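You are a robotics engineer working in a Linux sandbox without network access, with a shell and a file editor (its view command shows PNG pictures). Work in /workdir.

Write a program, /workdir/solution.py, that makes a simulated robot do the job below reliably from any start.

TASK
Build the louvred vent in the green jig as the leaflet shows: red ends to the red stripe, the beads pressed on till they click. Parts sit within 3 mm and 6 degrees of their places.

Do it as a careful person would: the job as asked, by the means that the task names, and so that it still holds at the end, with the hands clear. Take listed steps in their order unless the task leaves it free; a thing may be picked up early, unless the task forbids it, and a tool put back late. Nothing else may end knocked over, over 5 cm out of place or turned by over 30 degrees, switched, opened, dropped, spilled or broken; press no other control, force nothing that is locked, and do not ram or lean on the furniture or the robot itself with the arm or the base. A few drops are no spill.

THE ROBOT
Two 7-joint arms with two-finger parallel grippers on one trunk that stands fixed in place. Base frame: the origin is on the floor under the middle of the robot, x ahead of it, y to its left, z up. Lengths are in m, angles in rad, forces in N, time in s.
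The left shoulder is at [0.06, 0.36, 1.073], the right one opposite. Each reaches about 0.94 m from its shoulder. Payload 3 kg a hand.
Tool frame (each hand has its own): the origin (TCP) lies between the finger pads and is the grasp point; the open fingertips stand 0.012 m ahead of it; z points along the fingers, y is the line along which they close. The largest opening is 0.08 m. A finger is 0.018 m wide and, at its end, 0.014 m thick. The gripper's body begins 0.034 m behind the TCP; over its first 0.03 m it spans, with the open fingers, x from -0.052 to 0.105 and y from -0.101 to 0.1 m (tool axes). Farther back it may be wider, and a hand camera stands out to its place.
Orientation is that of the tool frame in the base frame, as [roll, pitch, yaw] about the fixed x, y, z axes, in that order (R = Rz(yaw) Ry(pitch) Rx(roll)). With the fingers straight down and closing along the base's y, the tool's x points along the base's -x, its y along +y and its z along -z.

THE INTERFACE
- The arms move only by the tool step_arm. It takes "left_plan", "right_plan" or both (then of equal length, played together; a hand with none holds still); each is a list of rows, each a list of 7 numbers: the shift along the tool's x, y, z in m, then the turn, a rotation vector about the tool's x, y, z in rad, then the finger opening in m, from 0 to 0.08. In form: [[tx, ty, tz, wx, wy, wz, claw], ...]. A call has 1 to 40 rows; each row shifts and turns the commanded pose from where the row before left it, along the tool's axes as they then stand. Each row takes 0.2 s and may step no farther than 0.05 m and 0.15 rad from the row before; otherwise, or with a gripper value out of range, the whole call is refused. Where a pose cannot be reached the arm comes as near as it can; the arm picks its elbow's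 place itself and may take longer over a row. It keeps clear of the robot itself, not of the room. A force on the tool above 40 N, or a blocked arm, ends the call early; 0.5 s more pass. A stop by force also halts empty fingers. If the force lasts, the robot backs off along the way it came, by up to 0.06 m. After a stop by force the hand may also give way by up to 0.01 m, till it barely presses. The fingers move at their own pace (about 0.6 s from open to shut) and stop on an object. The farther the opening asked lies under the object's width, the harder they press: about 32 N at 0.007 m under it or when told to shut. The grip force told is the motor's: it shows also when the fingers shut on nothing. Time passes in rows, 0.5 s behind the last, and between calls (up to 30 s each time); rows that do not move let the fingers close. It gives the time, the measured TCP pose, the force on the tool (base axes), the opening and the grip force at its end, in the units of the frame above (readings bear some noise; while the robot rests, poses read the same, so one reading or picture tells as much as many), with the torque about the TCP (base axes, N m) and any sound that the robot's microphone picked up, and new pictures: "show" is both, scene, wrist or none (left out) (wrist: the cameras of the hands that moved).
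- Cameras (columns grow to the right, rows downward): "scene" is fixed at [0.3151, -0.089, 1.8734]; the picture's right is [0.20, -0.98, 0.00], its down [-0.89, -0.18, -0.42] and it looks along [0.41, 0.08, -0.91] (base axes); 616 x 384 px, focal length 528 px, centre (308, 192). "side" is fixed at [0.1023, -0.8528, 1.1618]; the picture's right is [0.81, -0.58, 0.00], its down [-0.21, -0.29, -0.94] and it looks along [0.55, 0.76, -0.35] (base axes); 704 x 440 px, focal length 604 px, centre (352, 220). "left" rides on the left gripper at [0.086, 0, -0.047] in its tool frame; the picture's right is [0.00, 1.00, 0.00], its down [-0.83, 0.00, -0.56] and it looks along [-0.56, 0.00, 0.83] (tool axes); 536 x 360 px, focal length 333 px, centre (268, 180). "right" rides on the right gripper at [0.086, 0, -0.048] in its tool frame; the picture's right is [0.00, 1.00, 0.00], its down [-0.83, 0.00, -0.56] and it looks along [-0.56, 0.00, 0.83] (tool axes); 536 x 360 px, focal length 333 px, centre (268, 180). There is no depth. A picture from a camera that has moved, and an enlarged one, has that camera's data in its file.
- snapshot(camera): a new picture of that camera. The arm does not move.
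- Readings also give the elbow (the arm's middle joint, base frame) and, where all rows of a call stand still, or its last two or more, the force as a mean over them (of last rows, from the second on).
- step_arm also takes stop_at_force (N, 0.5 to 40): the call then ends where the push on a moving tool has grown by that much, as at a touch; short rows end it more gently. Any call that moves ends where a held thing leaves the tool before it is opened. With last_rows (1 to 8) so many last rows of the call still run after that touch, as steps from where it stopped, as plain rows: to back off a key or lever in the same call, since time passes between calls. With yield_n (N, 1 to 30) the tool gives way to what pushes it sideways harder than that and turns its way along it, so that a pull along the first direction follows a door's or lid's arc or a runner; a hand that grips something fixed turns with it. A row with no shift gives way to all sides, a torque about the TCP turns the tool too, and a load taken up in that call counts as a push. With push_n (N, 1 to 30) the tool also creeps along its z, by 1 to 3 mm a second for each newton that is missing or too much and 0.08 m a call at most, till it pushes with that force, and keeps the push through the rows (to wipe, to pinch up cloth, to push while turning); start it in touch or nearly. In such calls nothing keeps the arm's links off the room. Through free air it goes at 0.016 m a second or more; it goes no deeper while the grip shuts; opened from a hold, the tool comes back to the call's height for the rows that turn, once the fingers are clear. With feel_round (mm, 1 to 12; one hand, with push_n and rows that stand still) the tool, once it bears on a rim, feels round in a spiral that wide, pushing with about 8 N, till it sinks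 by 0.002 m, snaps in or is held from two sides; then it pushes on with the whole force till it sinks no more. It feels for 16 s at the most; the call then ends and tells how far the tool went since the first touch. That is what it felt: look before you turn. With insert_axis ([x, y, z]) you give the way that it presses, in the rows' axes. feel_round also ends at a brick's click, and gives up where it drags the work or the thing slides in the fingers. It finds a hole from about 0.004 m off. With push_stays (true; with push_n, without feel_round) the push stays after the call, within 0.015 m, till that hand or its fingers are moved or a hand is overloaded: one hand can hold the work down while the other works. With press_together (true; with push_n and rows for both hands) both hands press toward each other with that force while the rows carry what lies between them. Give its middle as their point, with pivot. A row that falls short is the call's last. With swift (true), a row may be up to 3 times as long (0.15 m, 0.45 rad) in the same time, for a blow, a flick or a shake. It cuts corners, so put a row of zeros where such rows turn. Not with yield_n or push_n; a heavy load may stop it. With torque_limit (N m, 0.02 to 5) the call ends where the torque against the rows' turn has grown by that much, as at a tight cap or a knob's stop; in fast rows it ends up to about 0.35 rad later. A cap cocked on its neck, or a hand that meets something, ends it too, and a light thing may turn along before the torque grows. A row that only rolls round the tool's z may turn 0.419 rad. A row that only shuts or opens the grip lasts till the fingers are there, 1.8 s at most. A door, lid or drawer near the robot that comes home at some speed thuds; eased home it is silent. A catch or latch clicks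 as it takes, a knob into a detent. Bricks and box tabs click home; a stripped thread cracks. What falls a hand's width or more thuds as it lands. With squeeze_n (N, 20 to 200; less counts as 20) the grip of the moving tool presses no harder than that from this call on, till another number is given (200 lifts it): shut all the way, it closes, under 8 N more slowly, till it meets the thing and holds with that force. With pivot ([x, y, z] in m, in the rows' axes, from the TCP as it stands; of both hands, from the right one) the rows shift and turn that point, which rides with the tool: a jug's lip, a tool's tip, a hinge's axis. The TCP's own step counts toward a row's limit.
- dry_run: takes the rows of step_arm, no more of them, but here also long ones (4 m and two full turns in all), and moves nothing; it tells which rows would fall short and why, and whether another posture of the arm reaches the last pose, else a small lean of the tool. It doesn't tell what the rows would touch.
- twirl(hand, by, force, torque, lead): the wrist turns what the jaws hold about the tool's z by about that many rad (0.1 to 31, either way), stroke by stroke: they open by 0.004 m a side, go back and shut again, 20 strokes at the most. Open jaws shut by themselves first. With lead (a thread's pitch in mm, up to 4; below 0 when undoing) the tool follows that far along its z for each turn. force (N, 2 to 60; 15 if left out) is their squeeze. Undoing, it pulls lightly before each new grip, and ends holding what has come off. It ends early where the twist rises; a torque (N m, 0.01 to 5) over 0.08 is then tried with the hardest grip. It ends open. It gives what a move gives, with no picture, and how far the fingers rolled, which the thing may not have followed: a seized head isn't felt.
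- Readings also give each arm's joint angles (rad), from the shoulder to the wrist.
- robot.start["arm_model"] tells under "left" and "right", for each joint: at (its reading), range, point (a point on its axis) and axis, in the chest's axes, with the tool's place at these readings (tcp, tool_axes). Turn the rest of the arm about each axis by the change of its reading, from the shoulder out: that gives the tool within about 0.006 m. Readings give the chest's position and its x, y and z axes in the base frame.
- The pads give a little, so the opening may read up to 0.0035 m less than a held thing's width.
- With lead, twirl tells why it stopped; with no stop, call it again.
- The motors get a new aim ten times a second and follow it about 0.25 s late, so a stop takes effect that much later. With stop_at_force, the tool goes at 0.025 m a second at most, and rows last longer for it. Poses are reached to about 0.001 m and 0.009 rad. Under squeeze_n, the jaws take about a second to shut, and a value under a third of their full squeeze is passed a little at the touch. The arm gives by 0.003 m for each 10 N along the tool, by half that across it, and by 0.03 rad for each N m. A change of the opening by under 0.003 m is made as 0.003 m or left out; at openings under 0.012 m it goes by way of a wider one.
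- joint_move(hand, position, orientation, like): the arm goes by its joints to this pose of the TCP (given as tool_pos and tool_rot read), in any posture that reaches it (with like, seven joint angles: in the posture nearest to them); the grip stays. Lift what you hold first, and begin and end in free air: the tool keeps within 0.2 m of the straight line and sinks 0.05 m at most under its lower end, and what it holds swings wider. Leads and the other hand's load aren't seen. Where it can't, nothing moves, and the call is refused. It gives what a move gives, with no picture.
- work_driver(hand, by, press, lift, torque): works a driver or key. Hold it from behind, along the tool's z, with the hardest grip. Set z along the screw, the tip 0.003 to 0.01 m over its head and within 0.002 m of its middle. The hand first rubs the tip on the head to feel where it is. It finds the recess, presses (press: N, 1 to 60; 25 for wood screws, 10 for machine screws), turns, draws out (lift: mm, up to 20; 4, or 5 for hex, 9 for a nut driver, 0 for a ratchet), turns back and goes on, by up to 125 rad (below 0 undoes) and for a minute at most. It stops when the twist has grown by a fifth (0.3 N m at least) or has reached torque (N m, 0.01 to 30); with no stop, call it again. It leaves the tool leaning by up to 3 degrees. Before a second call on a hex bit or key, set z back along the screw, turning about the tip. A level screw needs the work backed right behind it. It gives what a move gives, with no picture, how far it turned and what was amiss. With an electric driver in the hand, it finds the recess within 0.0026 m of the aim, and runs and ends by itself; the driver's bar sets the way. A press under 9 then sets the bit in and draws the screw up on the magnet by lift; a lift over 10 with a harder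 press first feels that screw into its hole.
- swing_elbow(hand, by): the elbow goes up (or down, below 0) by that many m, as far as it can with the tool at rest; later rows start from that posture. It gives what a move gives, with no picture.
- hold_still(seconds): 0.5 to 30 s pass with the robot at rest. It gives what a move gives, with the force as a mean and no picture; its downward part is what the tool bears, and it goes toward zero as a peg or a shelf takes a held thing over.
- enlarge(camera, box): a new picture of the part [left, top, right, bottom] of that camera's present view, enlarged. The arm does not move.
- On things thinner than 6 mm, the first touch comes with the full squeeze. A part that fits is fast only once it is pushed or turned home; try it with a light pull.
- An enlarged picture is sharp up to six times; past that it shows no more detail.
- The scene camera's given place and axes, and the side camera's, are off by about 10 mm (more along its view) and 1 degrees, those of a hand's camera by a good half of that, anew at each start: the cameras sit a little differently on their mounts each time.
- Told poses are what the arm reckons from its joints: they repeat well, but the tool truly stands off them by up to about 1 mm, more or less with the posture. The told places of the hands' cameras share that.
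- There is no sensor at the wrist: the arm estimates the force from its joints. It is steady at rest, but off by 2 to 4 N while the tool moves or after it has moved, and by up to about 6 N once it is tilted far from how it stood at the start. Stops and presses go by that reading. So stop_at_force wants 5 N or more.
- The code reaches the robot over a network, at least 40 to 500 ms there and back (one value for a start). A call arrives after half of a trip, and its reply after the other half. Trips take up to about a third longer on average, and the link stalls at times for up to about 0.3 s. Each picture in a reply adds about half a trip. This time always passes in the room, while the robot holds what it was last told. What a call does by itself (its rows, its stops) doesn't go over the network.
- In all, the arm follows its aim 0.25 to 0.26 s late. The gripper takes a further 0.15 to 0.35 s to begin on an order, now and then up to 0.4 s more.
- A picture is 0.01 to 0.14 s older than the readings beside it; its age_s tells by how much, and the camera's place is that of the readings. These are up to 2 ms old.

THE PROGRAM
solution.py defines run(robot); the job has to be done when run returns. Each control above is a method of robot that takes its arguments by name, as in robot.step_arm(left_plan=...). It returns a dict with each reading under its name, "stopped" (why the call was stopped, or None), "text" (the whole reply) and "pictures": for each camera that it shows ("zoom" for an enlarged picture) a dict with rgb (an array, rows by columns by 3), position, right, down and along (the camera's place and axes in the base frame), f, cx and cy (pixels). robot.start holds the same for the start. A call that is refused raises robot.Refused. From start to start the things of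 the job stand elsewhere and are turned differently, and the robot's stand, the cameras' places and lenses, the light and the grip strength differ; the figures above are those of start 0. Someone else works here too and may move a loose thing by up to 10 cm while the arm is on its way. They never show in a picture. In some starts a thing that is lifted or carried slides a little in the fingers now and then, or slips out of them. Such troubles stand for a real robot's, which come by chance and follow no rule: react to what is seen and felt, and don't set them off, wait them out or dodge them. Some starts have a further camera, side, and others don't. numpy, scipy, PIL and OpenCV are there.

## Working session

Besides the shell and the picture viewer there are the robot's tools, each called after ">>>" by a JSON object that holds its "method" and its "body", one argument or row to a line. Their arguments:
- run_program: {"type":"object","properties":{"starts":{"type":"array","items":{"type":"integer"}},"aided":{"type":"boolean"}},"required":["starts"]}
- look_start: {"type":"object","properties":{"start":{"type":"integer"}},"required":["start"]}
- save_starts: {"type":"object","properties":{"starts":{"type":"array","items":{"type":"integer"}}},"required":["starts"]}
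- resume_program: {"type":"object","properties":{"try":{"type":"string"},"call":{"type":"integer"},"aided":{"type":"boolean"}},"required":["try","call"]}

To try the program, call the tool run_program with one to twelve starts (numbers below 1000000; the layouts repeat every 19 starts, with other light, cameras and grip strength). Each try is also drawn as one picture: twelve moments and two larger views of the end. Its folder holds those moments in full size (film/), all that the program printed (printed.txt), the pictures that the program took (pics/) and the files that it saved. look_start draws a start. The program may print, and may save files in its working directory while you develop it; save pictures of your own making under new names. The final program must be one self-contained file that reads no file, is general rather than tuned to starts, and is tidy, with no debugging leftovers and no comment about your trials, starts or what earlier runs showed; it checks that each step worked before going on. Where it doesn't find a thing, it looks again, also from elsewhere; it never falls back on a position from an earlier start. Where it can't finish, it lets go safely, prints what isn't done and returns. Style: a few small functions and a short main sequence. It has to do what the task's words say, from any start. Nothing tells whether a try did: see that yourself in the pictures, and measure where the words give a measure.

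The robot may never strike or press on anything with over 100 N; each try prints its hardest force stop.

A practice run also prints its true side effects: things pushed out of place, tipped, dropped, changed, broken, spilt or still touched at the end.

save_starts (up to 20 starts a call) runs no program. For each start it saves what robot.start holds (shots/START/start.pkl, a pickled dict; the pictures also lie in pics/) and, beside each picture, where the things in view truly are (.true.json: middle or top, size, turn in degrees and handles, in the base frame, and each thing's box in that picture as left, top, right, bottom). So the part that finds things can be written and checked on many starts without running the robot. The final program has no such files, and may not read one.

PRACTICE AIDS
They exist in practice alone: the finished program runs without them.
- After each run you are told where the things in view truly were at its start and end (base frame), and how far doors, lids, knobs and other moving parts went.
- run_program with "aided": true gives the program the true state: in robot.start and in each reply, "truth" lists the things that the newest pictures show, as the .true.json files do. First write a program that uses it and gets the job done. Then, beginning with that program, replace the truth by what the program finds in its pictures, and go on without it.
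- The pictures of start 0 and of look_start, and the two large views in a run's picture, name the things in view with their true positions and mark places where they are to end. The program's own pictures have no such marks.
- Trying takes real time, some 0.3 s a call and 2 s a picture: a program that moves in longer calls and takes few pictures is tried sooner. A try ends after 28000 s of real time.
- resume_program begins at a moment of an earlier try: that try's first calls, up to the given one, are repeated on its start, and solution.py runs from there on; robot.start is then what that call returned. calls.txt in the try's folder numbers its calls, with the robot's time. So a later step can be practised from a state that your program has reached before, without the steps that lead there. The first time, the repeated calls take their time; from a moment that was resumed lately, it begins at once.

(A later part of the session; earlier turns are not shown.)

```bash
cd /workdir; cat src/a_geometry.py src/c_motion.py
```

```text
"""Builds the louvred vent in the green jig: stiles, end rails, slats, beads.

Lengths are in metres, angles in degrees unless they are part of a six-vector, poses are 4 x 4 matrices.
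A part's frame has x along its length, y through its sides and z up; the jig's x points away from the stripe.
"""
import collections
import contextlib
import copy
import functools
import itertools

import cv2
import numpy as np
from numpy.linalg import inv, norm
from scipy.spatial import Delaunay
from scipy.spatial.transform import Rotation


class Trouble(Exception):
    """A step did not work."""


# ---------------------------------------------------------------- poses

def nudge(vector):
    """The pose (or poses) of a six-vector: a shift and a rotation vector."""
    vector = np.asarray(vector, float)
    pose = np.tile(np.eye(4), vector.shape[:-1] + (1, 1))
    pose[..., :3, :3] = Rotation.from_rotvec(vector[..., 3:]).as_matrix()
    pose[..., :3, 3] = vector[..., :3]
    return pose


def between(a, b):
    """The six-vector that leads from pose a to pose b, in a's axes."""
    step = inv(a) @ b
    return np.r_[step[:3, 3], Rotation.from_matrix(step[:3, :3]).as_rotvec()]


def shift(x=0.0, y=0.0, z=0.0):
    return nudge([x, y, z, 0, 0, 0])


def turn(axis, degrees):
    return nudge(np.eye(6)[3 + "xyz".index(axis)] * np.radians(degrees))


def frame(x, y, z, origin):
    pose = shift(*origin)
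    pose[:3, :3] = Rotation.from_matrix(np.column_stack([x, y, z])).as_matrix()
    return pose


def apply(pose, points):
    """Points (n x 3) carried by one pose or by each of many."""
    return points @ np.swapaxes(pose[..., :3, :3], -1, -2) + pose[..., None, :3, 3]


def unit(vector):
    return vector / norm(vector)


def heading(pose):
    return np.degrees(np.arctan2(pose[1, 0], pose[0, 0]))


def wrap(degrees):
    return (degrees + 180) % 360 - 180


DOWN = turn("y", 180)
FLIPS = [np.eye(4), turn("z", 180), turn("x", 180), turn("y", 180)]     # the turns that map a box onto itself
UP = np.array([0.0, 0.0, 1.0])


# ---------------------------------------------------------------- the parts

SLANT = 40.0                                    # of the grooves, from the vertical
GROOVES = 0.036 * (np.arange(6) - 2.5)         # where a slat's middle lies along the stile
LEVEL, FOOT = 0.026, 0.009                      # from the jig's middle up to a stile's, and down to the table
DADO, DOWEL, STILE_Y = 0.1341, 0.1, 0.0885
RACK = 0.006                                    # how high the slats stand in their rack,
RUNNERS, RUNNER = (-0.04, 0.04), np.array([0.007, 0.11, 0.012])     # and the place and half size of its rows of teeth


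def outline(*points):
    return list(zip(points, points[1:] + points[:1]))


def rectangle(x0, x1, y0, y1, z):
    return outline((x0, y0, z), (x1, y0, z), (x1, y1, z), (x0, y1, z))


def ring(x, y, z, radius):
    return outline(*[(x + radius * np.cos(a), y + radius * np.sin(a), z) for a in np.arange(8) * np.pi / 4])


def box_edges(x, y, z):
    posts = [((a, b, -z), (a, b, z)) for a in (-x, x) for b in (-y, y)]
    return rectangle(-x, x, -y, y, z) + rectangle(-x, x, -y, y, -z) + posts


def cut_up(lines, longest=0.012):
    """Lines as short pieces (n x 2 x 3)."""
    pieces = []
    for a, b in np.array(lines, float).reshape(-1, 2, 3):
        points = np.linspace(a, b, int(norm(b - a) / longest) + 2)
        pieces += zip(points, points[1:])
    return np.array(pieces).reshape(-1, 2, 3)


class Shape:
    """A box with marks on it, and `knobs`: further boxes (pose, half size) that stand out of it.

    It slides into its place from the height `entry`; `snug` tells whether that place has square walls at its ends
    and at its sides. `landmark` is how far from its middle something shows where along it a hand is.
    """

    def __init__(self, name, size, colour, entry=0.0, snug=(0, 0), landmark=0.0, marks=(), knobs=()):
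        self.name, self.colour, self.half = name, colour, np.array(size) / 2
        self.entry, self.snug, self.landmark, self.flips = entry, snug, landmark, FLIPS[:1 if knobs else 2]
        self.edges, self.pieces = cut_up(box_edges(*self.half), 0.02), cut_up(box_edges(*self.half) + list(marks))
        marked = np.arange(len(self.pieces)) >= len(cut_up(box_edges(*self.half)))
        self.kinds = {"edges": ~marked, "marks": marked, "across": np.ptp(self.pieces, axis=1).argmax(axis=1) > 0}
        self.boxes = [(shift(), self.half), *knobs]


def stile_shape(name, inward):
    """A stile whose grooves face the given side; its red end is at -x."""
    face, floor, top, slope = 0.011 * inward, 0.0029 * inward, 0.025, np.tan(np.radians(SLANT))
    marks = [((-0.143, -0.011, top), (-0.143, 0.011, top))]
    mouths = [(x + 0.021 * slope, 0.0058) for x in GROOVES] + [(-DADO, 0.0085), (DADO, 0.0085)]
    for x, half in mouths:
        marks += [((x - half, floor, top), (x + half, floor, top))]
        marks += [((x + s, face, top), (x + s, floor, top)) for s in (-half, half)]
    for x, side in itertools.product(GROOVES, (-0.0046, 0.0046)):
        marks += [((x + side - 0.02 * slope, face, -0.016), (x + side + 0.015 * slope, face, 0.019))]
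    for x, side in itertools.product((-DADO, DADO), (-0.0085, 0.0085)):
        marks += [((x + side, face, -top), (x + side, face, top))]
    dowels = [(shift(x, -0.004 * inward, 0.0295), (0.003, 0.003, 0.0045)) for x in (-DOWEL, DOWEL)]
    return Shape(name, (0.3, 0.022, 0.05), "wood", 0.008, (1, 1), 0.0, marks, dowels)


def jig_shape():
    marks = rectangle(-0.1514, 0.1514, -0.1, 0.1, 0.008) + rectangle(-0.1215, 0.1215, -0.0761, 0.0761, 0.008)
    marks += rectangle(-0.1652, -0.1539, -0.0997, 0.0997, 0.009)
    for x, y in itertools.product((-0.1, 0.1), (-0.05, 0.05)):
        marks += ring(x, y, 0.0095, 0.0042)
    return Shape("jig", (0.3364, 0.2338, 0.016), "green and red", marks=marks)


JIG = jig_shape()
STILES = NEAR_STILE, FAR_STILE = stile_shape("near stile", 1), stile_shape("far stile", -1)
RAIL = Shape("end rail", (0.169, 0.016, 0.05), "wood", 0.05, (1, 1), 0.0845)
SLAT = Shape("slat", (0.167, 0.0064, 0.047), "white", 0.055, (1, 0), 0.0835)
BEAD = Shape("bead", (0.3, 0.032, 0.013), "wood", 0.009, (0, 0), DOWEL + 0.004,
             ring(-DOWEL, 0, 0.0065, 0.0035) + ring(DOWEL, 0, 0.0065, 0.0035))
FINGERTIPS = Shape("fingertips", (0, 0, 0), "white", marks=[
    line for y in (-0.0522, 0.0522) for line in (
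        *(((0.009, y + s, z), (0.009, y + s, z + 0.004)) for s in (-0.0025, 0.0025) for z in (-0.004, 0, 0.004)),
        *(((0.009, y + s, 0.0106), (0.009, y + s + 0.002, 0.0106)) for s in (-0.002, 0)))])


# The leaflet's steps: each part's shape and its place in the jig.
STEPS = [(FAR_STILE, shift(0, STILE_Y, LEVEL)), (NEAR_STILE, shift(0, -STILE_Y, LEVEL)),
         *((RAIL, shift(x, 0, LEVEL) @ turn("z", 90)) for x in (-DADO, DADO)),
         *((SLAT, shift(x, 0, LEVEL + 0.004) @ turn("y", SLANT) @ turn("z", 90) @ shift(z=-0.0015))
           for x in GROOVES),
         *((BEAD, shift(0, side * (STILE_Y + 0.004), LEVEL + 0.0315)) for side in (1, -1))]


class Thing:
    """A part, or the jig, at its present pose."""

    def __init__(self, shape, pose):
        self.shape, self.pose, self.built_in = shape, pose, False

    def boxes(self):
        return [(self.pose @ place, half) for place, half in self.shape.boxes]


def boxes_of(things):
    return [box for thing in things for box in thing.boxes()]


def corners(boxes):
    signs = np.array(list(itertools.product((-1, 1), repeat=3)))
    return np.vstack([apply(pose, signs * half) for pose, half in boxes])


def gaps(poses, ours, theirs):
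    """For each pose, the least gap between our boxes, carried by it, and theirs; below zero where they overlap."""
    (places, halves), (other_places, other_halves) = (map(np.array, zip(*boxes)) for boxes in (ours, theirs))
    relative = (inv(other_places) @ (poses[:, None] @ places)[:, :, None])[..., :3, :]

    def apart(along, axes, half, other_half):
        return (along[..., 3:] - along[..., :3] @ half[..., None] - axes @ other_half[..., None])[..., 0].max(axis=-1)

    result = apart(np.abs(relative), np.eye(3), halves[:, None], other_halves)
    close = _, one, other = np.nonzero(result < 0.02)
    own = np.swapaxes(relative[close][..., :3], 1, 2)
    axes = np.concatenate([own, *(np.cross(own, axis) for axis in np.eye(3))], axis=1) + 1e-9
    axes /= norm(axes, axis=2, keepdims=True)
    slanted = apart(np.abs(axes @ relative[close]), np.abs(axes), halves[one], other_halves[other])
    result[close] = np.maximum(result[close], slanted)
    return result.min(axis=(1, 2), initial=1)


def gap(ours, theirs):
    return gaps(np.eye(4)[None], ours, theirs)[0]


def hidden(eye, points, boxes):
    """Which points lie behind one of the boxes."""
    poses, halves = map(np.array, zip(*boxes))
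    local, halves = apply(inv(poses), np.vstack([eye, points])), halves[:, None] - 0.0003
    way = local[:, 1:] - local[:, :1] + 1e-12
    a, b = (-halves - local[:, :1]) / way, (halves - local[:, :1]) / way
    enter, leave = np.minimum(a, b).max(axis=2), np.maximum(a, b).min(axis=2)
    return ((enter < leave) & (enter < 1) & (enter > 0)).any(axis=0)

# ---------------------------------------------------------------- the hands

WIDE = 0.08
TOUCH = 7                   # newtons
FULL_STRETCH = 0.714        # from the shoulder to the wrist, with the elbow still a little bent
LENS = shift(0.086, 0, -0.047) @ turn("y", -34.2)       # z is the hand camera's line of sight
BODY = [((-0.021, 0.021), (-0.094, 0.094), (-0.11, -0.034)), ((-0.023, 0.023), (-0.101, 0.101), (-0.11, -0.044)),
        ((-0.052, -0.02), (-0.018, 0.018), (-0.086, -0.047)), ((0.07, 0.108), (-0.015, 0.015), (-0.086, -0.046)),
        ((-0.055, 0.055), (-0.055, 0.055), (-0.3, -0.11))]
FINGER = [(0.009, 0.0145, (-0.006, 0.012)), (0.0105, 0.02, (-0.014, -0.006)), (0.0105, 0.026, (-0.034, -0.014))]


@functools.lru_cache
def hand_shape(opening):
    fingers = [((-wide, wide), (side * opening / 2, side * (opening / 2 + thick)), span)
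               for wide, thick, span in FINGER for side in (-1, 1)]
    return [(shift(*limits.mean(axis=1)), np.ptp(limits, axis=1) / 2) for limits in np.array(fingers + BODY)]


def hand_boxes(pose, opening):
    """The boxes of the fingers, then those of the body."""
    return [(pose @ place, half) for place, half in hand_shape(round(float(opening), 4))]


def viewing(target, distance, yaw, lean):
    """The tool pose whose camera looks at a point; with lean 34 it looks straight down."""
    return shift(*target) @ turn("z", yaw) @ turn("y", lean) @ DOWN @ turn("y", -34.2) @ shift(z=-distance) @ inv(LENS)


class Hand:
    def __init__(self, cell, name):
        self.cell, self.name, self.side = cell, name, 1 if name == "left" else -1
        start = cell.robot.start
        self.shoulder = np.add(start["chest position"], start["arm_model"][name]["point"][0])
        self.camera, self.aim, self.opening = Camera(), self.pose, WIDE
        self.load, self.grip, self.grip_known, self.error = None, None, False, shift()

    def reading(self, key):
        return np.array(self.cell.reply[f"{self.name}_{key}"])

    @property
    def pose(self):
        pose = shift(*self.reading("tool_pos"))
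        pose[:3, :3] = Rotation.from_euler("xyz", self.reading("tool_rot")).as_matrix()
        return pose

    def boxes(self):
        return hand_boxes(self.pose, self.reading("finger_gap"))

    def holds(self, part, grip):
        return -0.004 < self.reading("finger_gap") - width(part.shape, grip) < 0.003

    def wrist(self, pose):
        """The stretch of the arm at tool poses, and how far the last joint is from the middle of its range."""
        x, y, z = apply(inv(pose), self.shoulder[None])[..., 0, :].T
        return np.hypot(np.hypot(x, y) - 0.088, z + 0.207), wrap(np.degrees(np.arctan2(y, x)) + 45 * self.side)

    def strain(self, pose):
        """The price of tool poses for this arm; endless where it does not reach them."""
        stretch, twist = self.wrist(pose)
        price = (np.maximum(stretch - 0.67, 0) / 0.045) ** 2 + (twist / 160) ** 6
        return np.where((stretch <= FULL_STRETCH) & (np.abs(twist) < 150) & (pose[..., 2, 2] < -0.5), price, np.inf)

    def drawn_in(self, pose, stretch=FULL_STRETCH + 0.003):
        """The pose, moved towards the shoulder till the arm reaches it."""
        while self.wrist(pose)[0] > stretch:
            pose = shift(*0.003 * unit(self.shoulder[:2] - pose[:2, 3])) @ pose
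        return pose

    def path(self, start, end, pace):
        """Poses along a straight line, turning the way that the wrist allows."""
        def split(pose):
            axis = np.cross((0, 0, -1), pose[:3, 2])
            tilt = np.r_[0, 0, 0, axis / (norm(axis) + 1e-12) * np.arccos(np.clip(-pose[2, 2], -1, 1))]
            yaw = heading(nudge(-tilt) @ pose @ DOWN)
            away = pose[:2, 3] - self.shoulder[:2]
            expected = np.degrees(np.arctan2(away[1], away[0])) + self.wrist(pose)[1] - 45 * self.side
            return np.r_[pose[:3, 3], tilt[3:], np.radians(expected + wrap(yaw - expected))]

        a, b = split(start), split(end)
        count = int(max(norm((b - a)[:3]) / pace, norm((b - a)[3:]) / min(0.12, 8 * pace))) + 1
        return [self.drawn_in(shift(*v[:3]) @ nudge([0, 0, 0, *v[3:6]]) @ turn("z", np.degrees(v[6])) @ DOWN)
                for v in np.linspace(a, b, count + 1)[1:]]

    def play(self, *targets, opening=None, pace=0.04, rest=0, **options):
        """Goes through the targets. Tells whether something stopped the hand."""
        self.opening = self.opening if opening is None else opening
        poses = [self.aim]
        for target in targets:
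            poses += self.path(poses[-1], target, pace)
        rows = [[*between(a, b).tolist(), float(self.opening)] for a, b in zip(poses, poses[1:] + poses[-1:] * rest)]
        for first in range(0, len(rows), 40):
            reply = self.cell.call("step_arm", **{f"{self.name}_plan": rows[first:first + 40]}, **options)
            if reply["stopped"] or "out of reach" in reply["text"]:
                self.aim = self.pose
                if "lies on the row's line" in reply["text"]:
                    line = [a @ nudge(share * between(a, b))
                            for a, b in zip(poses, poses[1:]) for share in np.linspace(0, 1, 21)]
                    self.aim = min(line, key=lambda pose: norm((pose - self.aim)[:3, 3]), default=self.aim)
                return True
        self.aim = poses[-1]
        return False

    def reach(self, *targets, within=0.003, **options):
        """Goes through free air to the last target and comes to rest there. Tells whether the arm got there."""
        for _ in range(3):
            self.play(*targets, rest=2, **options)
            if self.cell.reply["stopped"]:
                raise Trouble(f"the {self.name} hand was {self.cell.reply['stopped']}")
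            error = between(self.pose, self.drawn_in(targets[-1]))
            if np.abs(error[:3]).max() < 0.4 * within and np.abs(error[3:]).max() < 3 * within:
                break
            self.aim, targets = self.pose, targets[-1:]
            if norm(error[:3]) > 0.03:
                break
        return norm(error[:3]) < within and norm(error[3:]) < 10 * within

    def move(self, *targets, **options):
        if not self.reach(*targets, **options):
            raise Trouble(f"the {self.name} hand falls short")

    def way_to(self, target):
        """The corners of a way to the target that runs above everything on the table."""
        def raised(pose):
            boxes = hand_boxes(pose, self.opening)
            if self.load:
                boxes += [(pose @ inv(self.grip), self.load.shape.half)]
            return shift(z=max(0, top + 0.022 - corners(boxes)[:, 2].min())) @ pose

        resting = [part for part in self.cell.parts if all(part is not hand.load for hand in self.cell.hands)]
        top = max([self.cell.table + 0.068] + [corners(part.boxes())[:, 2].max() for part in resting])
        height = max(raised(pose)[2, 3] for pose in self.path(self.aim, target, 0.1))
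        return [shift(z=max(0, height - pose[2, 3])) @ pose for pose in (self.aim, target)] + [target]

    def unwind(self):
        """Rises high and lets the arm take its natural posture there, with the elbow over the line to the hand."""
        pose = self.drawn_in(shift(z=max(0, self.cell.table + 0.3 - self.aim[2, 3])) @ self.aim, 0.7)
        self.reach(pose)
        away, joints = pose[:2, 3] - self.shoulder[:2], self.reading("joint angles")
        last = np.radians(self.side * self.wrist(pose)[1] - 45)
        like = [-self.side * np.arctan2(away[1], away[0]), 0.4, 0, joints[3], 0, joints[5], last]
        with contextlib.suppress(self.cell.robot.Refused):
            self.cell.call("joint_move", hand=self.name, position=pose[:3, 3].tolist(), like=np.array(like).tolist(),
                           orientation=Rotation.from_matrix(pose[:3, :3]).as_euler("xyz").tolist())
        self.aim = self.pose

    def travel(self, target, **options):
        """Goes over everything to the target. An arm that winds its shoulder up on the way is unwound."""
        for _ in range(2):
            if self.reach(*self.way_to(target), **options) and abs(self.reading("joint angles")[0]) < 2:
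                return
            self.unwind()
        self.move(*self.way_to(target), **options)

    def park(self, backing=0.0):
        """Goes out of the way, after `backing` straight out of where it is."""
        pose = shift(0.66, 0.54 * self.side, self.cell.table + 0.26) @ DOWN
        if norm(between(self.aim, pose)) > 0.02:
            if backing:
                self.feel(self.aim @ shift(z=-backing), force=15)
            self.travel(pose)

    def feel(self, *targets, force=TOUCH, pace=0.004):
        """Goes through the targets till it touches something. Returns how far it ends from the last one."""
        self.play(*targets, pace=pace, stop_at_force=force)
        return norm(between(self.pose, targets[-1])[:3])

    def set_fingers(self, opening):
        self.play(opening=opening, rest=3)

    def look(self):
        return self.cell.picture(self.name, self.camera, self.boxes()[:-len(BODY)] + self.cell.other(self).boxes())

    def look_from(self, target, distance, yaw, lean):
        """A picture of the target from about this direction; yaw counts outward for either hand."""
        self.travel(self.drawn_in(viewing(target, distance, yaw * self.side, lean), 0.7), opening=WIDE, within=0.05)
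        return self.look()


class Cell:
    """The robot and what it knows of the table."""

    def __init__(self, robot):
        self.robot, self.reply = robot, robot.start
        self.hands = self.left, self.right = Hand(self, "left"), Hand(self, "right")
        self.jig, self.parts, self.lost, self.rack = None, [], [], []
        self.overhead, self.area, self.clicks = Camera(), None, 0
        self.table = min(hand.pose[2, 3] for hand in self.hands) - 0.25

    def other(self, hand):
        return self.right if hand is self.left else self.left

    def things(self, but=None):
        return [thing for thing in [self.jig, *self.parts] if thing is not but]

    def built(self):
        return [part for part in self.parts if part.built_in]

    def loose(self, shape):
        return [part for part in self.parts if part.shape is shape and not part.built_in]

    def covers(self, points):
        """Whether the points all lie over the part of the table that things were laid out on."""
        return (self.area.find_simplex(points[..., :2]) >= 0).all(axis=-1)

    def lose(self, part):
        self.parts.remove(part)
        self.lost.append(part)

    def call(self, control, **arguments):
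        self.reply = getattr(self.robot, control)(**arguments)
        log_call(self, control, arguments) #DEV
        self.clicks += any(word in str(self.reply.get("heard")) for word in ("snap", "click"))
        for hand in self.hands:
            if hand.load:
                hand.load.pose = hand.pose @ inv(hand.grip)
            if hand.load and not hand.holds(hand.load, hand.grip):
                part, hand.load, hand.aim = hand.load, None, hand.pose
                raise Trouble(f"the {part.shape.name} slipped out of the {hand.name} hand")
        return self.reply

    def picture(self, name, camera, blockers):
        return View(self.robot.snapshot(camera=name)["pictures"][name], camera, blockers)
```

```bash
cd /workdir; cat src/b_vision.py
```

```text
# ---------------------------------------------------------------- pictures

CONTRAST = np.array([[0.33, 0.33, 0.33], [1.5, -1.5, 0], [0, 0.7, -0.7]], np.float32)   # light and two hues
FIXED = 1e-7
STEADY = np.array([0.0007] * 3 + [0.002] * 3)       # how far a hand's camera may be from its told pose,
UNSURE = np.array([0.002] * 3 + [0.003] * 3)        # and how far in a posture that was not calibrated


def ramp(value, low, high):
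    return np.clip((value - low) / (high - low), 0, 1)


class Camera:
    """What is learnt about a camera: its offset on the mount, and the table's hue in its pictures."""

    def __init__(self):
        self.mount, self.table_hue = np.zeros(6), None


class View:
    """A picture and where it was taken. `blockers` are the robot's boxes at that time."""

    def __init__(self, picture, camera, blockers):
        self.camera, self.blockers, self.offset = camera, blockers, np.zeros(6)
        self.told = frame(*(picture[key] for key in ("right", "down", "along", "position")))
        self.f, self.centre = picture["f"], np.array([picture["cx"], picture["cy"]]) - 0.5
        rgb = picture["rgb"].astype(np.float32)
        self.size = np.array(rgb.shape[1::-1])
        self.tones = cv2.GaussianBlur(rgb, (0, 0), 0.5) @ CONTRAST.T
        self.noise = np.median(norm(np.diff(self.tones, axis=1), axis=2))
        self.hue = -np.diff(np.log(cv2.GaussianBlur(rgb, (0, 0), 0.8) + 4), axis=2)
        self.maps = {}

    @property
    def pose(self):
        return self.told @ nudge(self.camera.mount + self.offset)

    def project(self, points):
        local = (points - self.pose[:3, 3]) @ self.pose[:3, :3]
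        return self.centre + self.f * local[..., :2] / np.maximum(local[..., 2:], 1e-3)

    def depth(self, points):
        return np.maximum((points - self.pose[:3, 3]) @ self.pose[:3, 2], 1e-3)

    def rays(self, pixels):
        return (pixels - self.centre) / self.f @ self.pose[:3, :2].T + self.pose[:3, 2]

    def inside(self, pixels, border=0):
        return ((pixels >= border) & (pixels <= self.size - 1 - border)).all(axis=-1)

    def sample(self, image, pixels):
        column, row = np.clip(np.rint(pixels), 0, self.size - 1).astype(int).T
        return np.swapaxes(image[row, column], 0, 1) if pixels.ndim == 3 else image[row, column]

    def colour(self, name):
        """For each pixel, how well it matches a colour."""
        a, b = np.moveaxis(self.hue - self.camera.table_hue, 2, 0)
        red = ramp(a - b, 0.3, 0.55)
        return {"wood": ramp(a, 0.14, 0.28), "red": red, "green and red": ramp(-a, 0.15, 0.27) + red,
                "white": ramp(-a - b, 0.08, 0.22) * ramp(a, -0.32, -0.22)}[name]

    def evidence(self, name):
        """For each pixel: whether it is in plain view, its match with a colour, and the edge tensor there."""
        if name not in self.maps:
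            light = cv2.GaussianBlur(self.tones[..., :1], (0, 0), 3)[..., None] + 25
            du, dv = (cv2.Sobel(self.tones, -1, *way) / (8 * light) for way in ((1, 0), (0, 1)))
            tensor = np.dstack([(p * q).sum(axis=2) for p, q in ((du, du), (du, dv), (dv, dv))])
            plain = np.ones(self.size[::-1], np.uint8)
            for pose, half in self.blockers:
                points = apply(inv(self.pose) @ pose, cut_up(box_edges(*half)).reshape(-1, 3))
                points = points[points[:, 2] > 0.02]
                if len(points):
                    pixels = self.centre + self.f * points[:, :2] / points[:, 2:]
                    cv2.fillConvexPoly(plain, cv2.convexHull(pixels.astype(np.int32)), 0)
            plain[[0, -1]] = plain[:, [0, -1]] = 0
            self.maps[name] = np.dstack([plain, self.colour(name), cv2.GaussianBlur(tensor, (0, 0), 1.2)])
        return self.maps[name]


# ---------------------------------------------------------------- fitting shapes to pictures

def likeness(shape, poses, views):
    """For each pose, from 0 to 1: the shape's colour fills it and ends at its edges, which are sharp."""
    ends, inner = shape.edges.reshape(-1, 3), shape.edges.mean(axis=1) * (1 - 0.0015 / shape.half)
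    weight = np.where(np.ptp(shape.edges[..., 0], axis=1) > 0, 0.06 / shape.half[0], 1)
    total, count = np.zeros(len(poses)), np.zeros(len(poses))
    for view in views:
        evidence = view.evidence(shape.colour)
        pixels = view.project(apply(poses, ends))
        middle, along = (pixels[:, 1::2] + pixels[:, ::2]) / 2, pixels[:, 1::2] - pixels[:, ::2]
        normal = along[..., ::-1] * (1, -1) / (norm(along, axis=2, keepdims=True) + 1e-6)
        (u, v), (plain, _, uu, uv, vv) = np.moveaxis(normal, 2, 0), np.moveaxis(view.sample(evidence, middle), 2, 0)
        sharp = np.tanh(np.sqrt(np.abs(uu * u * u + 2 * uv * u * v + vv * v * v)) / 0.06)
        within, one, two = (view.sample(evidence[..., 1], at)
                            for at in (view.project(apply(poses, inner)), middle + 4 * normal, middle - 4 * normal))
        total += plain * (within * (0.4 + 0.3 * sharp) + 0.3 * np.abs(one - two)) @ weight
        count += plain @ weight
    return total / (count + 0.1 * weight.sum())


def slack(thing, normal, metres, degrees, firm=(0.0005, 0.15)):
    """How far a thing may be from its pose when it can slide and turn in the plane with this normal."""
    bound = np.abs(normal @ thing.pose[:3, :3]) > 0.7
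    return np.r_[np.where(bound, firm[0], metres), np.radians(np.where(bound, degrees, firm[1]))]


def search(thing, views, spread):
    """Moves a thing to the pose nearby that looks most like it."""
    random = np.random.default_rng(0)
    for scale, count in ((1, 1500), (0.5, 500), (0.3, 300), (0.2, 300), (0.1, 300), (0.05, 300)):
        steps = np.vstack([np.zeros(6), random.normal(size=(count, 6)) * spread * scale])
        poses = thing.pose @ nudge(steps)
        thing.pose = poses[likeness(thing.shape, poses, views).argmax()]


def seen_edges(view, thing, boxes, reach):
    """The thing's pieces in plain view: index, normal in the picture, offset of the edge found there, its weight.

    Offsets count in grains, which are pixels, or 0.4 mm on things that are very near.
    """
    points = apply(thing.pose, thing.shape.pieces.reshape(-1, 3)).reshape(-1, 2, 3)
    points = np.stack([0.85 * points[:, 0] + 0.15 * points[:, 1], 0.15 * points[:, 0] + 0.85 * points[:, 1]], axis=1)
    pixels, grain = view.project(points), np.maximum(0.0004 * view.f / view.depth(points.mean(axis=1)), 1)
    length = norm(pixels[:, 1] - pixels[:, 0], axis=1)
    index = np.flatnonzero(view.inside(pixels, 4).all(axis=1) & (length > 1.2))
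    index = index[~hidden(view.pose[:3, 3], points[index].reshape(-1, 3), boxes).reshape(-1, 2).any(axis=1)]
    if not len(index):
        return index, np.zeros((0, 2)), np.zeros(0), np.zeros(0)
    pixels, length, grain = pixels[index], length[index], grain[index, None]
    along = (pixels[:, 1] - pixels[:, 0]) / length[:, None]
    normal = along[:, ::-1] * (1, -1)
    offsets = np.arange(-reach - 1, reach + 1.1, 0.5)
    grid = np.linspace(pixels[:, 0], pixels[:, 1], 7, axis=1)[:, :, None]
    grid = (grid + offsets[:, None] * (normal * grain)[:, None, None]).reshape(len(index), -1, 2).astype(np.float32)
    profile = cv2.remap(view.tones, grid, None, cv2.INTER_CUBIC, borderMode=cv2.BORDER_REPLICATE)
    profile = profile.reshape(len(index), 7, -1, 3).mean(axis=1)
    slope = np.maximum(norm(profile[:, 2:] - profile[:, :-2], axis=2) - 0.8 * view.noise, 0)
    slope /= profile[..., 0].mean(axis=1, keepdims=True) + 25
    before, here, after, offsets = slope[:, :-2], slope[:, 1:-1], slope[:, 2:], offsets[2:-2]
    peaks = here * (here >= before) * (here > after)
    best = (np.arange(len(index)), (np.sqrt(peaks) * np.exp(-(offsets / reach) ** 2)).argmax(axis=1))
    bend = np.minimum(before[best] - 2 * here[best] + after[best], -1e-6)
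    found = offsets[best[1]] + np.clip(0.25 * (before[best] - after[best]) / bend, -0.25, 0.25)
    apart = pixels.mean(axis=1)[:, None] - pixels.mean(axis=1)
    beside = (np.abs((apart * normal).sum(axis=2)) < 3 * grain) & (np.abs((apart * along).sum(axis=2)) < 0.7 * length)
    crowded = (beside & (np.abs(normal @ normal.T) > 0.9)).sum(axis=0) > 1
    return index, normal / grain, found, ramp(peaks[best], 0.003, 0.04) * np.where(crowded, 0.3, 1)


def edge_equations(view, thing, boxes, reach):
    """The offsets of a thing's edges, their weights, and how they change with the thing's and the camera's pose."""
    index, normal, found, weight = seen_edges(view, thing, boxes, reach)
    middles, relative = thing.shape.pieces[index].mean(axis=1), inv(view.pose) @ thing.pose
    local = apply(relative, middles)
    depth = local[:, 2:]
    by_point = view.f / depth * np.c_[normal, -(normal * local[:, :2]).sum(axis=1, keepdims=True) / depth]
    own = by_point @ relative[:3, :3]
    noise = np.hypot(0.25 * reach, 0.0002 * norm(by_point[:, :2], axis=1))
    weight = weight / (noise ** 2 * (1 + (found / noise) ** 2))
    return found, weight, np.c_[own, np.cross(middles, own)], -np.c_[by_point, np.cross(local, by_point)]


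def fit(views, free, known=(), others=(), wobble=STEADY, mount=None, reaches=(6, 5, 4, 3, 2, 2, 2)):
    """Lays edges onto the pictures by moving the `free` things (thing: slack), the views and the cameras' mounts.

    The edges of `known` things count but stay where they are; `others` only hide what is behind them.
    """
    cameras = [] if mount is None else [views[0].camera]
    columns = {item: slice(6 * i, 6 * i + 6) for i, item in enumerate([*free, *views, *cameras])}
    spreads = [*free.values()] + [wobble] * len(views) + [mount] * len(cameras)
    stiffness = 1 / np.concatenate([np.ones(6) * spread for spread in spreads]) ** 2
    state = np.concatenate([np.zeros(6 * len(free)), *(view.offset for view in views), np.zeros(6 * len(cameras))])
    for reach in reaches:
        matrix, pull = np.diag(stiffness), -stiffness * state
        boxes = boxes_of({*free, *known, *others})
        for view, thing in itertools.product(views, [*free, *(thing for thing in known if thing not in free)]):
            found, weight, by_thing, by_camera = edge_equations(view, thing, boxes + view.blockers, reach)
            rows = np.zeros((len(found), len(state)))
            for item in [view, *cameras]:
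                rows[:, columns[item]] = by_camera
            if thing in free:
                rows[:, columns[thing]] = by_thing
            matrix += rows.T @ (rows * weight[:, None])
            pull += rows.T @ (found * weight)
        change = np.linalg.solve(matrix, pull)
        state += change
        for thing in free:
            thing.pose = thing.pose @ nudge(change[columns[thing]])
        for view in views:
            view.offset = view.offset + change[columns[view]]
        for camera in cameras:
            camera.mount = camera.mount + change[columns[camera]]


def matches(thing, view, others=(), faint=0.2, within=1.1):
    """For each of a thing's pieces, from 0 to 1, whether the picture shows it; nan where it is hidden."""
    index, _, found, weight = seen_edges(view, thing, boxes_of({thing, *others}) + view.blockers, 3)
    result = np.full(len(thing.shape.pieces), np.nan)
    middles = thing.shape.pieces[index].mean(axis=1)
    inset = np.maximum(2.5 * view.depth(apply(thing.pose, middles)) / view.f, 0.0013)[:, None]
    inner = view.project(apply(thing.pose, middles * np.maximum(1 - inset / thing.shape.half, 0)))
    coloured = thing.shape.kinds["marks"][index] | (view.sample(view.evidence(thing.shape.colour)[..., 1], inner) > 0.3)
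    result[index] = (np.abs(found) < within) * ramp(weight, 0.15, faint) * coloured
    return result


def support(thing, views, others=(), kind="edges", faint=0.2, doubt=2):
    """The share of a thing's visible pieces of one kind that the pictures bear out; `faint` edges count in full."""
    met = np.array([matches(thing, view, others, faint)[thing.shape.kinds[kind]] for view in views])
    return np.nansum(met) / (np.isfinite(met).sum() + doubt)


def sweep(thing, views, reach, others):
    """Slides a thing along its length to where the edges across it fit best."""
    ways = np.linspace(-reach, reach, 2 * int(reach / 0.0006) + 1)
    scores = [support(Thing(thing.shape, thing.pose @ shift(way)), views, others, "across", 1) for way in ways]
    thing.pose = thing.pose @ shift(ways[(scores * (1 - 0.3 * (ways / reach) ** 2) + 0.03 * (ways == 0)).argmax()])


def refine(thing, views, spread, others):
    """Fits a thing that is near its pose. Returns the support of its edges, and that of the lines across it."""
    fit(views, {thing: spread}, others=others, wobble=FIXED)
    if len(views) == 1:
        sweep(thing, views, min(4 * spread[0], 0.015), others)
        fit(views, {thing: spread}, others=others, wobble=FIXED, reaches=(3, 2, 2))
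    across = np.array([matches(thing, view, others, 0.5)[thing.shape.kinds["across"]] for view in views])
    return support(thing, views, others), 1 - np.nansum(1 - across) / max(np.isfinite(across).sum(), 1)


def locate(thing, views, spread, others=(), wider=1):
    """Fits a thing where it is expected and, if that fits badly, where a `wider` search leads. Returns the support."""
    expected, results = thing.pose, []
    for searched, limits in ((False, spread), (True, spread * wider)):
        thing.pose = expected
        if searched:
            search(thing, views, limits)
        score, across = refine(thing, views, limits, others)
        results.append((score + across / 2 - 0.08 * searched, score, thing.pose))
        coloured = likeness(thing.shape, thing.pose[None], views)[0] > 0.55 * (len(views) > 1)
        if score > 0.72 and across > 0.7 and coloured:
            break
    _, score, thing.pose = max(results, key=lambda result: result[0])
    return score


def settle_view(view, known, others, wobble):
    """Finds where a picture was really taken, by the known things in it."""
    results = []
    for reaches in ((4, 3, 2, 2), (12, 10, 8, 6, 4, 3, 2, 2)):
        view.offset = np.zeros(6)
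        fit([view], {}, known, others, wobble, reaches=reaches)
        results.append((sum(support(thing, [view], [*known, *others], kind, doubt=10)
                            for thing in known for kind in ("edges", "marks")), view.offset))
    before, view.offset = view.told @ nudge(view.camera.mount), max(results, key=lambda result: result[0])[1]
    view.told, view.offset = view.pose @ inv(before) @ view.told, np.zeros(6)


def spot_jig(view):
    """The jig's rough pose: a green rectangle of its proportions with red at one end. None if there is none."""
    a, b = np.moveaxis(view.hue, 2, 0)
    red = a - b > 0.55
    mask = cv2.morphologyEx(((b - a > 0.24) | red).astype(np.uint8), cv2.MORPH_CLOSE, np.ones((3, 3)))
    mask = cv2.morphologyEx(mask, cv2.MORPH_OPEN, np.ones((5, 5)))

    def level(pixels):
        rays = view.rays(pixels)
        return (rays[:, :2] / np.maximum(-rays[:, 2:], 0.05)).astype(np.float32)

    for contour in sorted(cv2.findContours(mask, cv2.RETR_EXTERNAL, cv2.CHAIN_APPROX_NONE)[0], key=len, reverse=True):
        stripe = np.argwhere(red & (cv2.drawContours(0 * mask, [contour], 0, 1, -1) > 0))[:, ::-1]
        border = level(contour[:, 0])
        middle, sides, angle = cv2.minAreaRect(border)
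        if len(stripe) < 12 or min(sides) == 0 or cv2.contourArea(border) < 0.8 * np.prod(sides):
            continue
        if abs(min(sides) / max(sides) - JIG.half[1] / JIG.half[0]) < 0.08:
            depth = np.sqrt(4 * JIG.half[0] * JIG.half[1] / np.prod(sides))
            pose = shift(*view.pose[:3, 3] + depth * np.r_[middle, -1]) @ turn("z", angle + 90 * (sides[0] < sides[1]))
            return pose @ turn("z", 180 * ((np.median(level(stripe), axis=0) - middle) @ pose[:2, 0] > 0))
    return None
```

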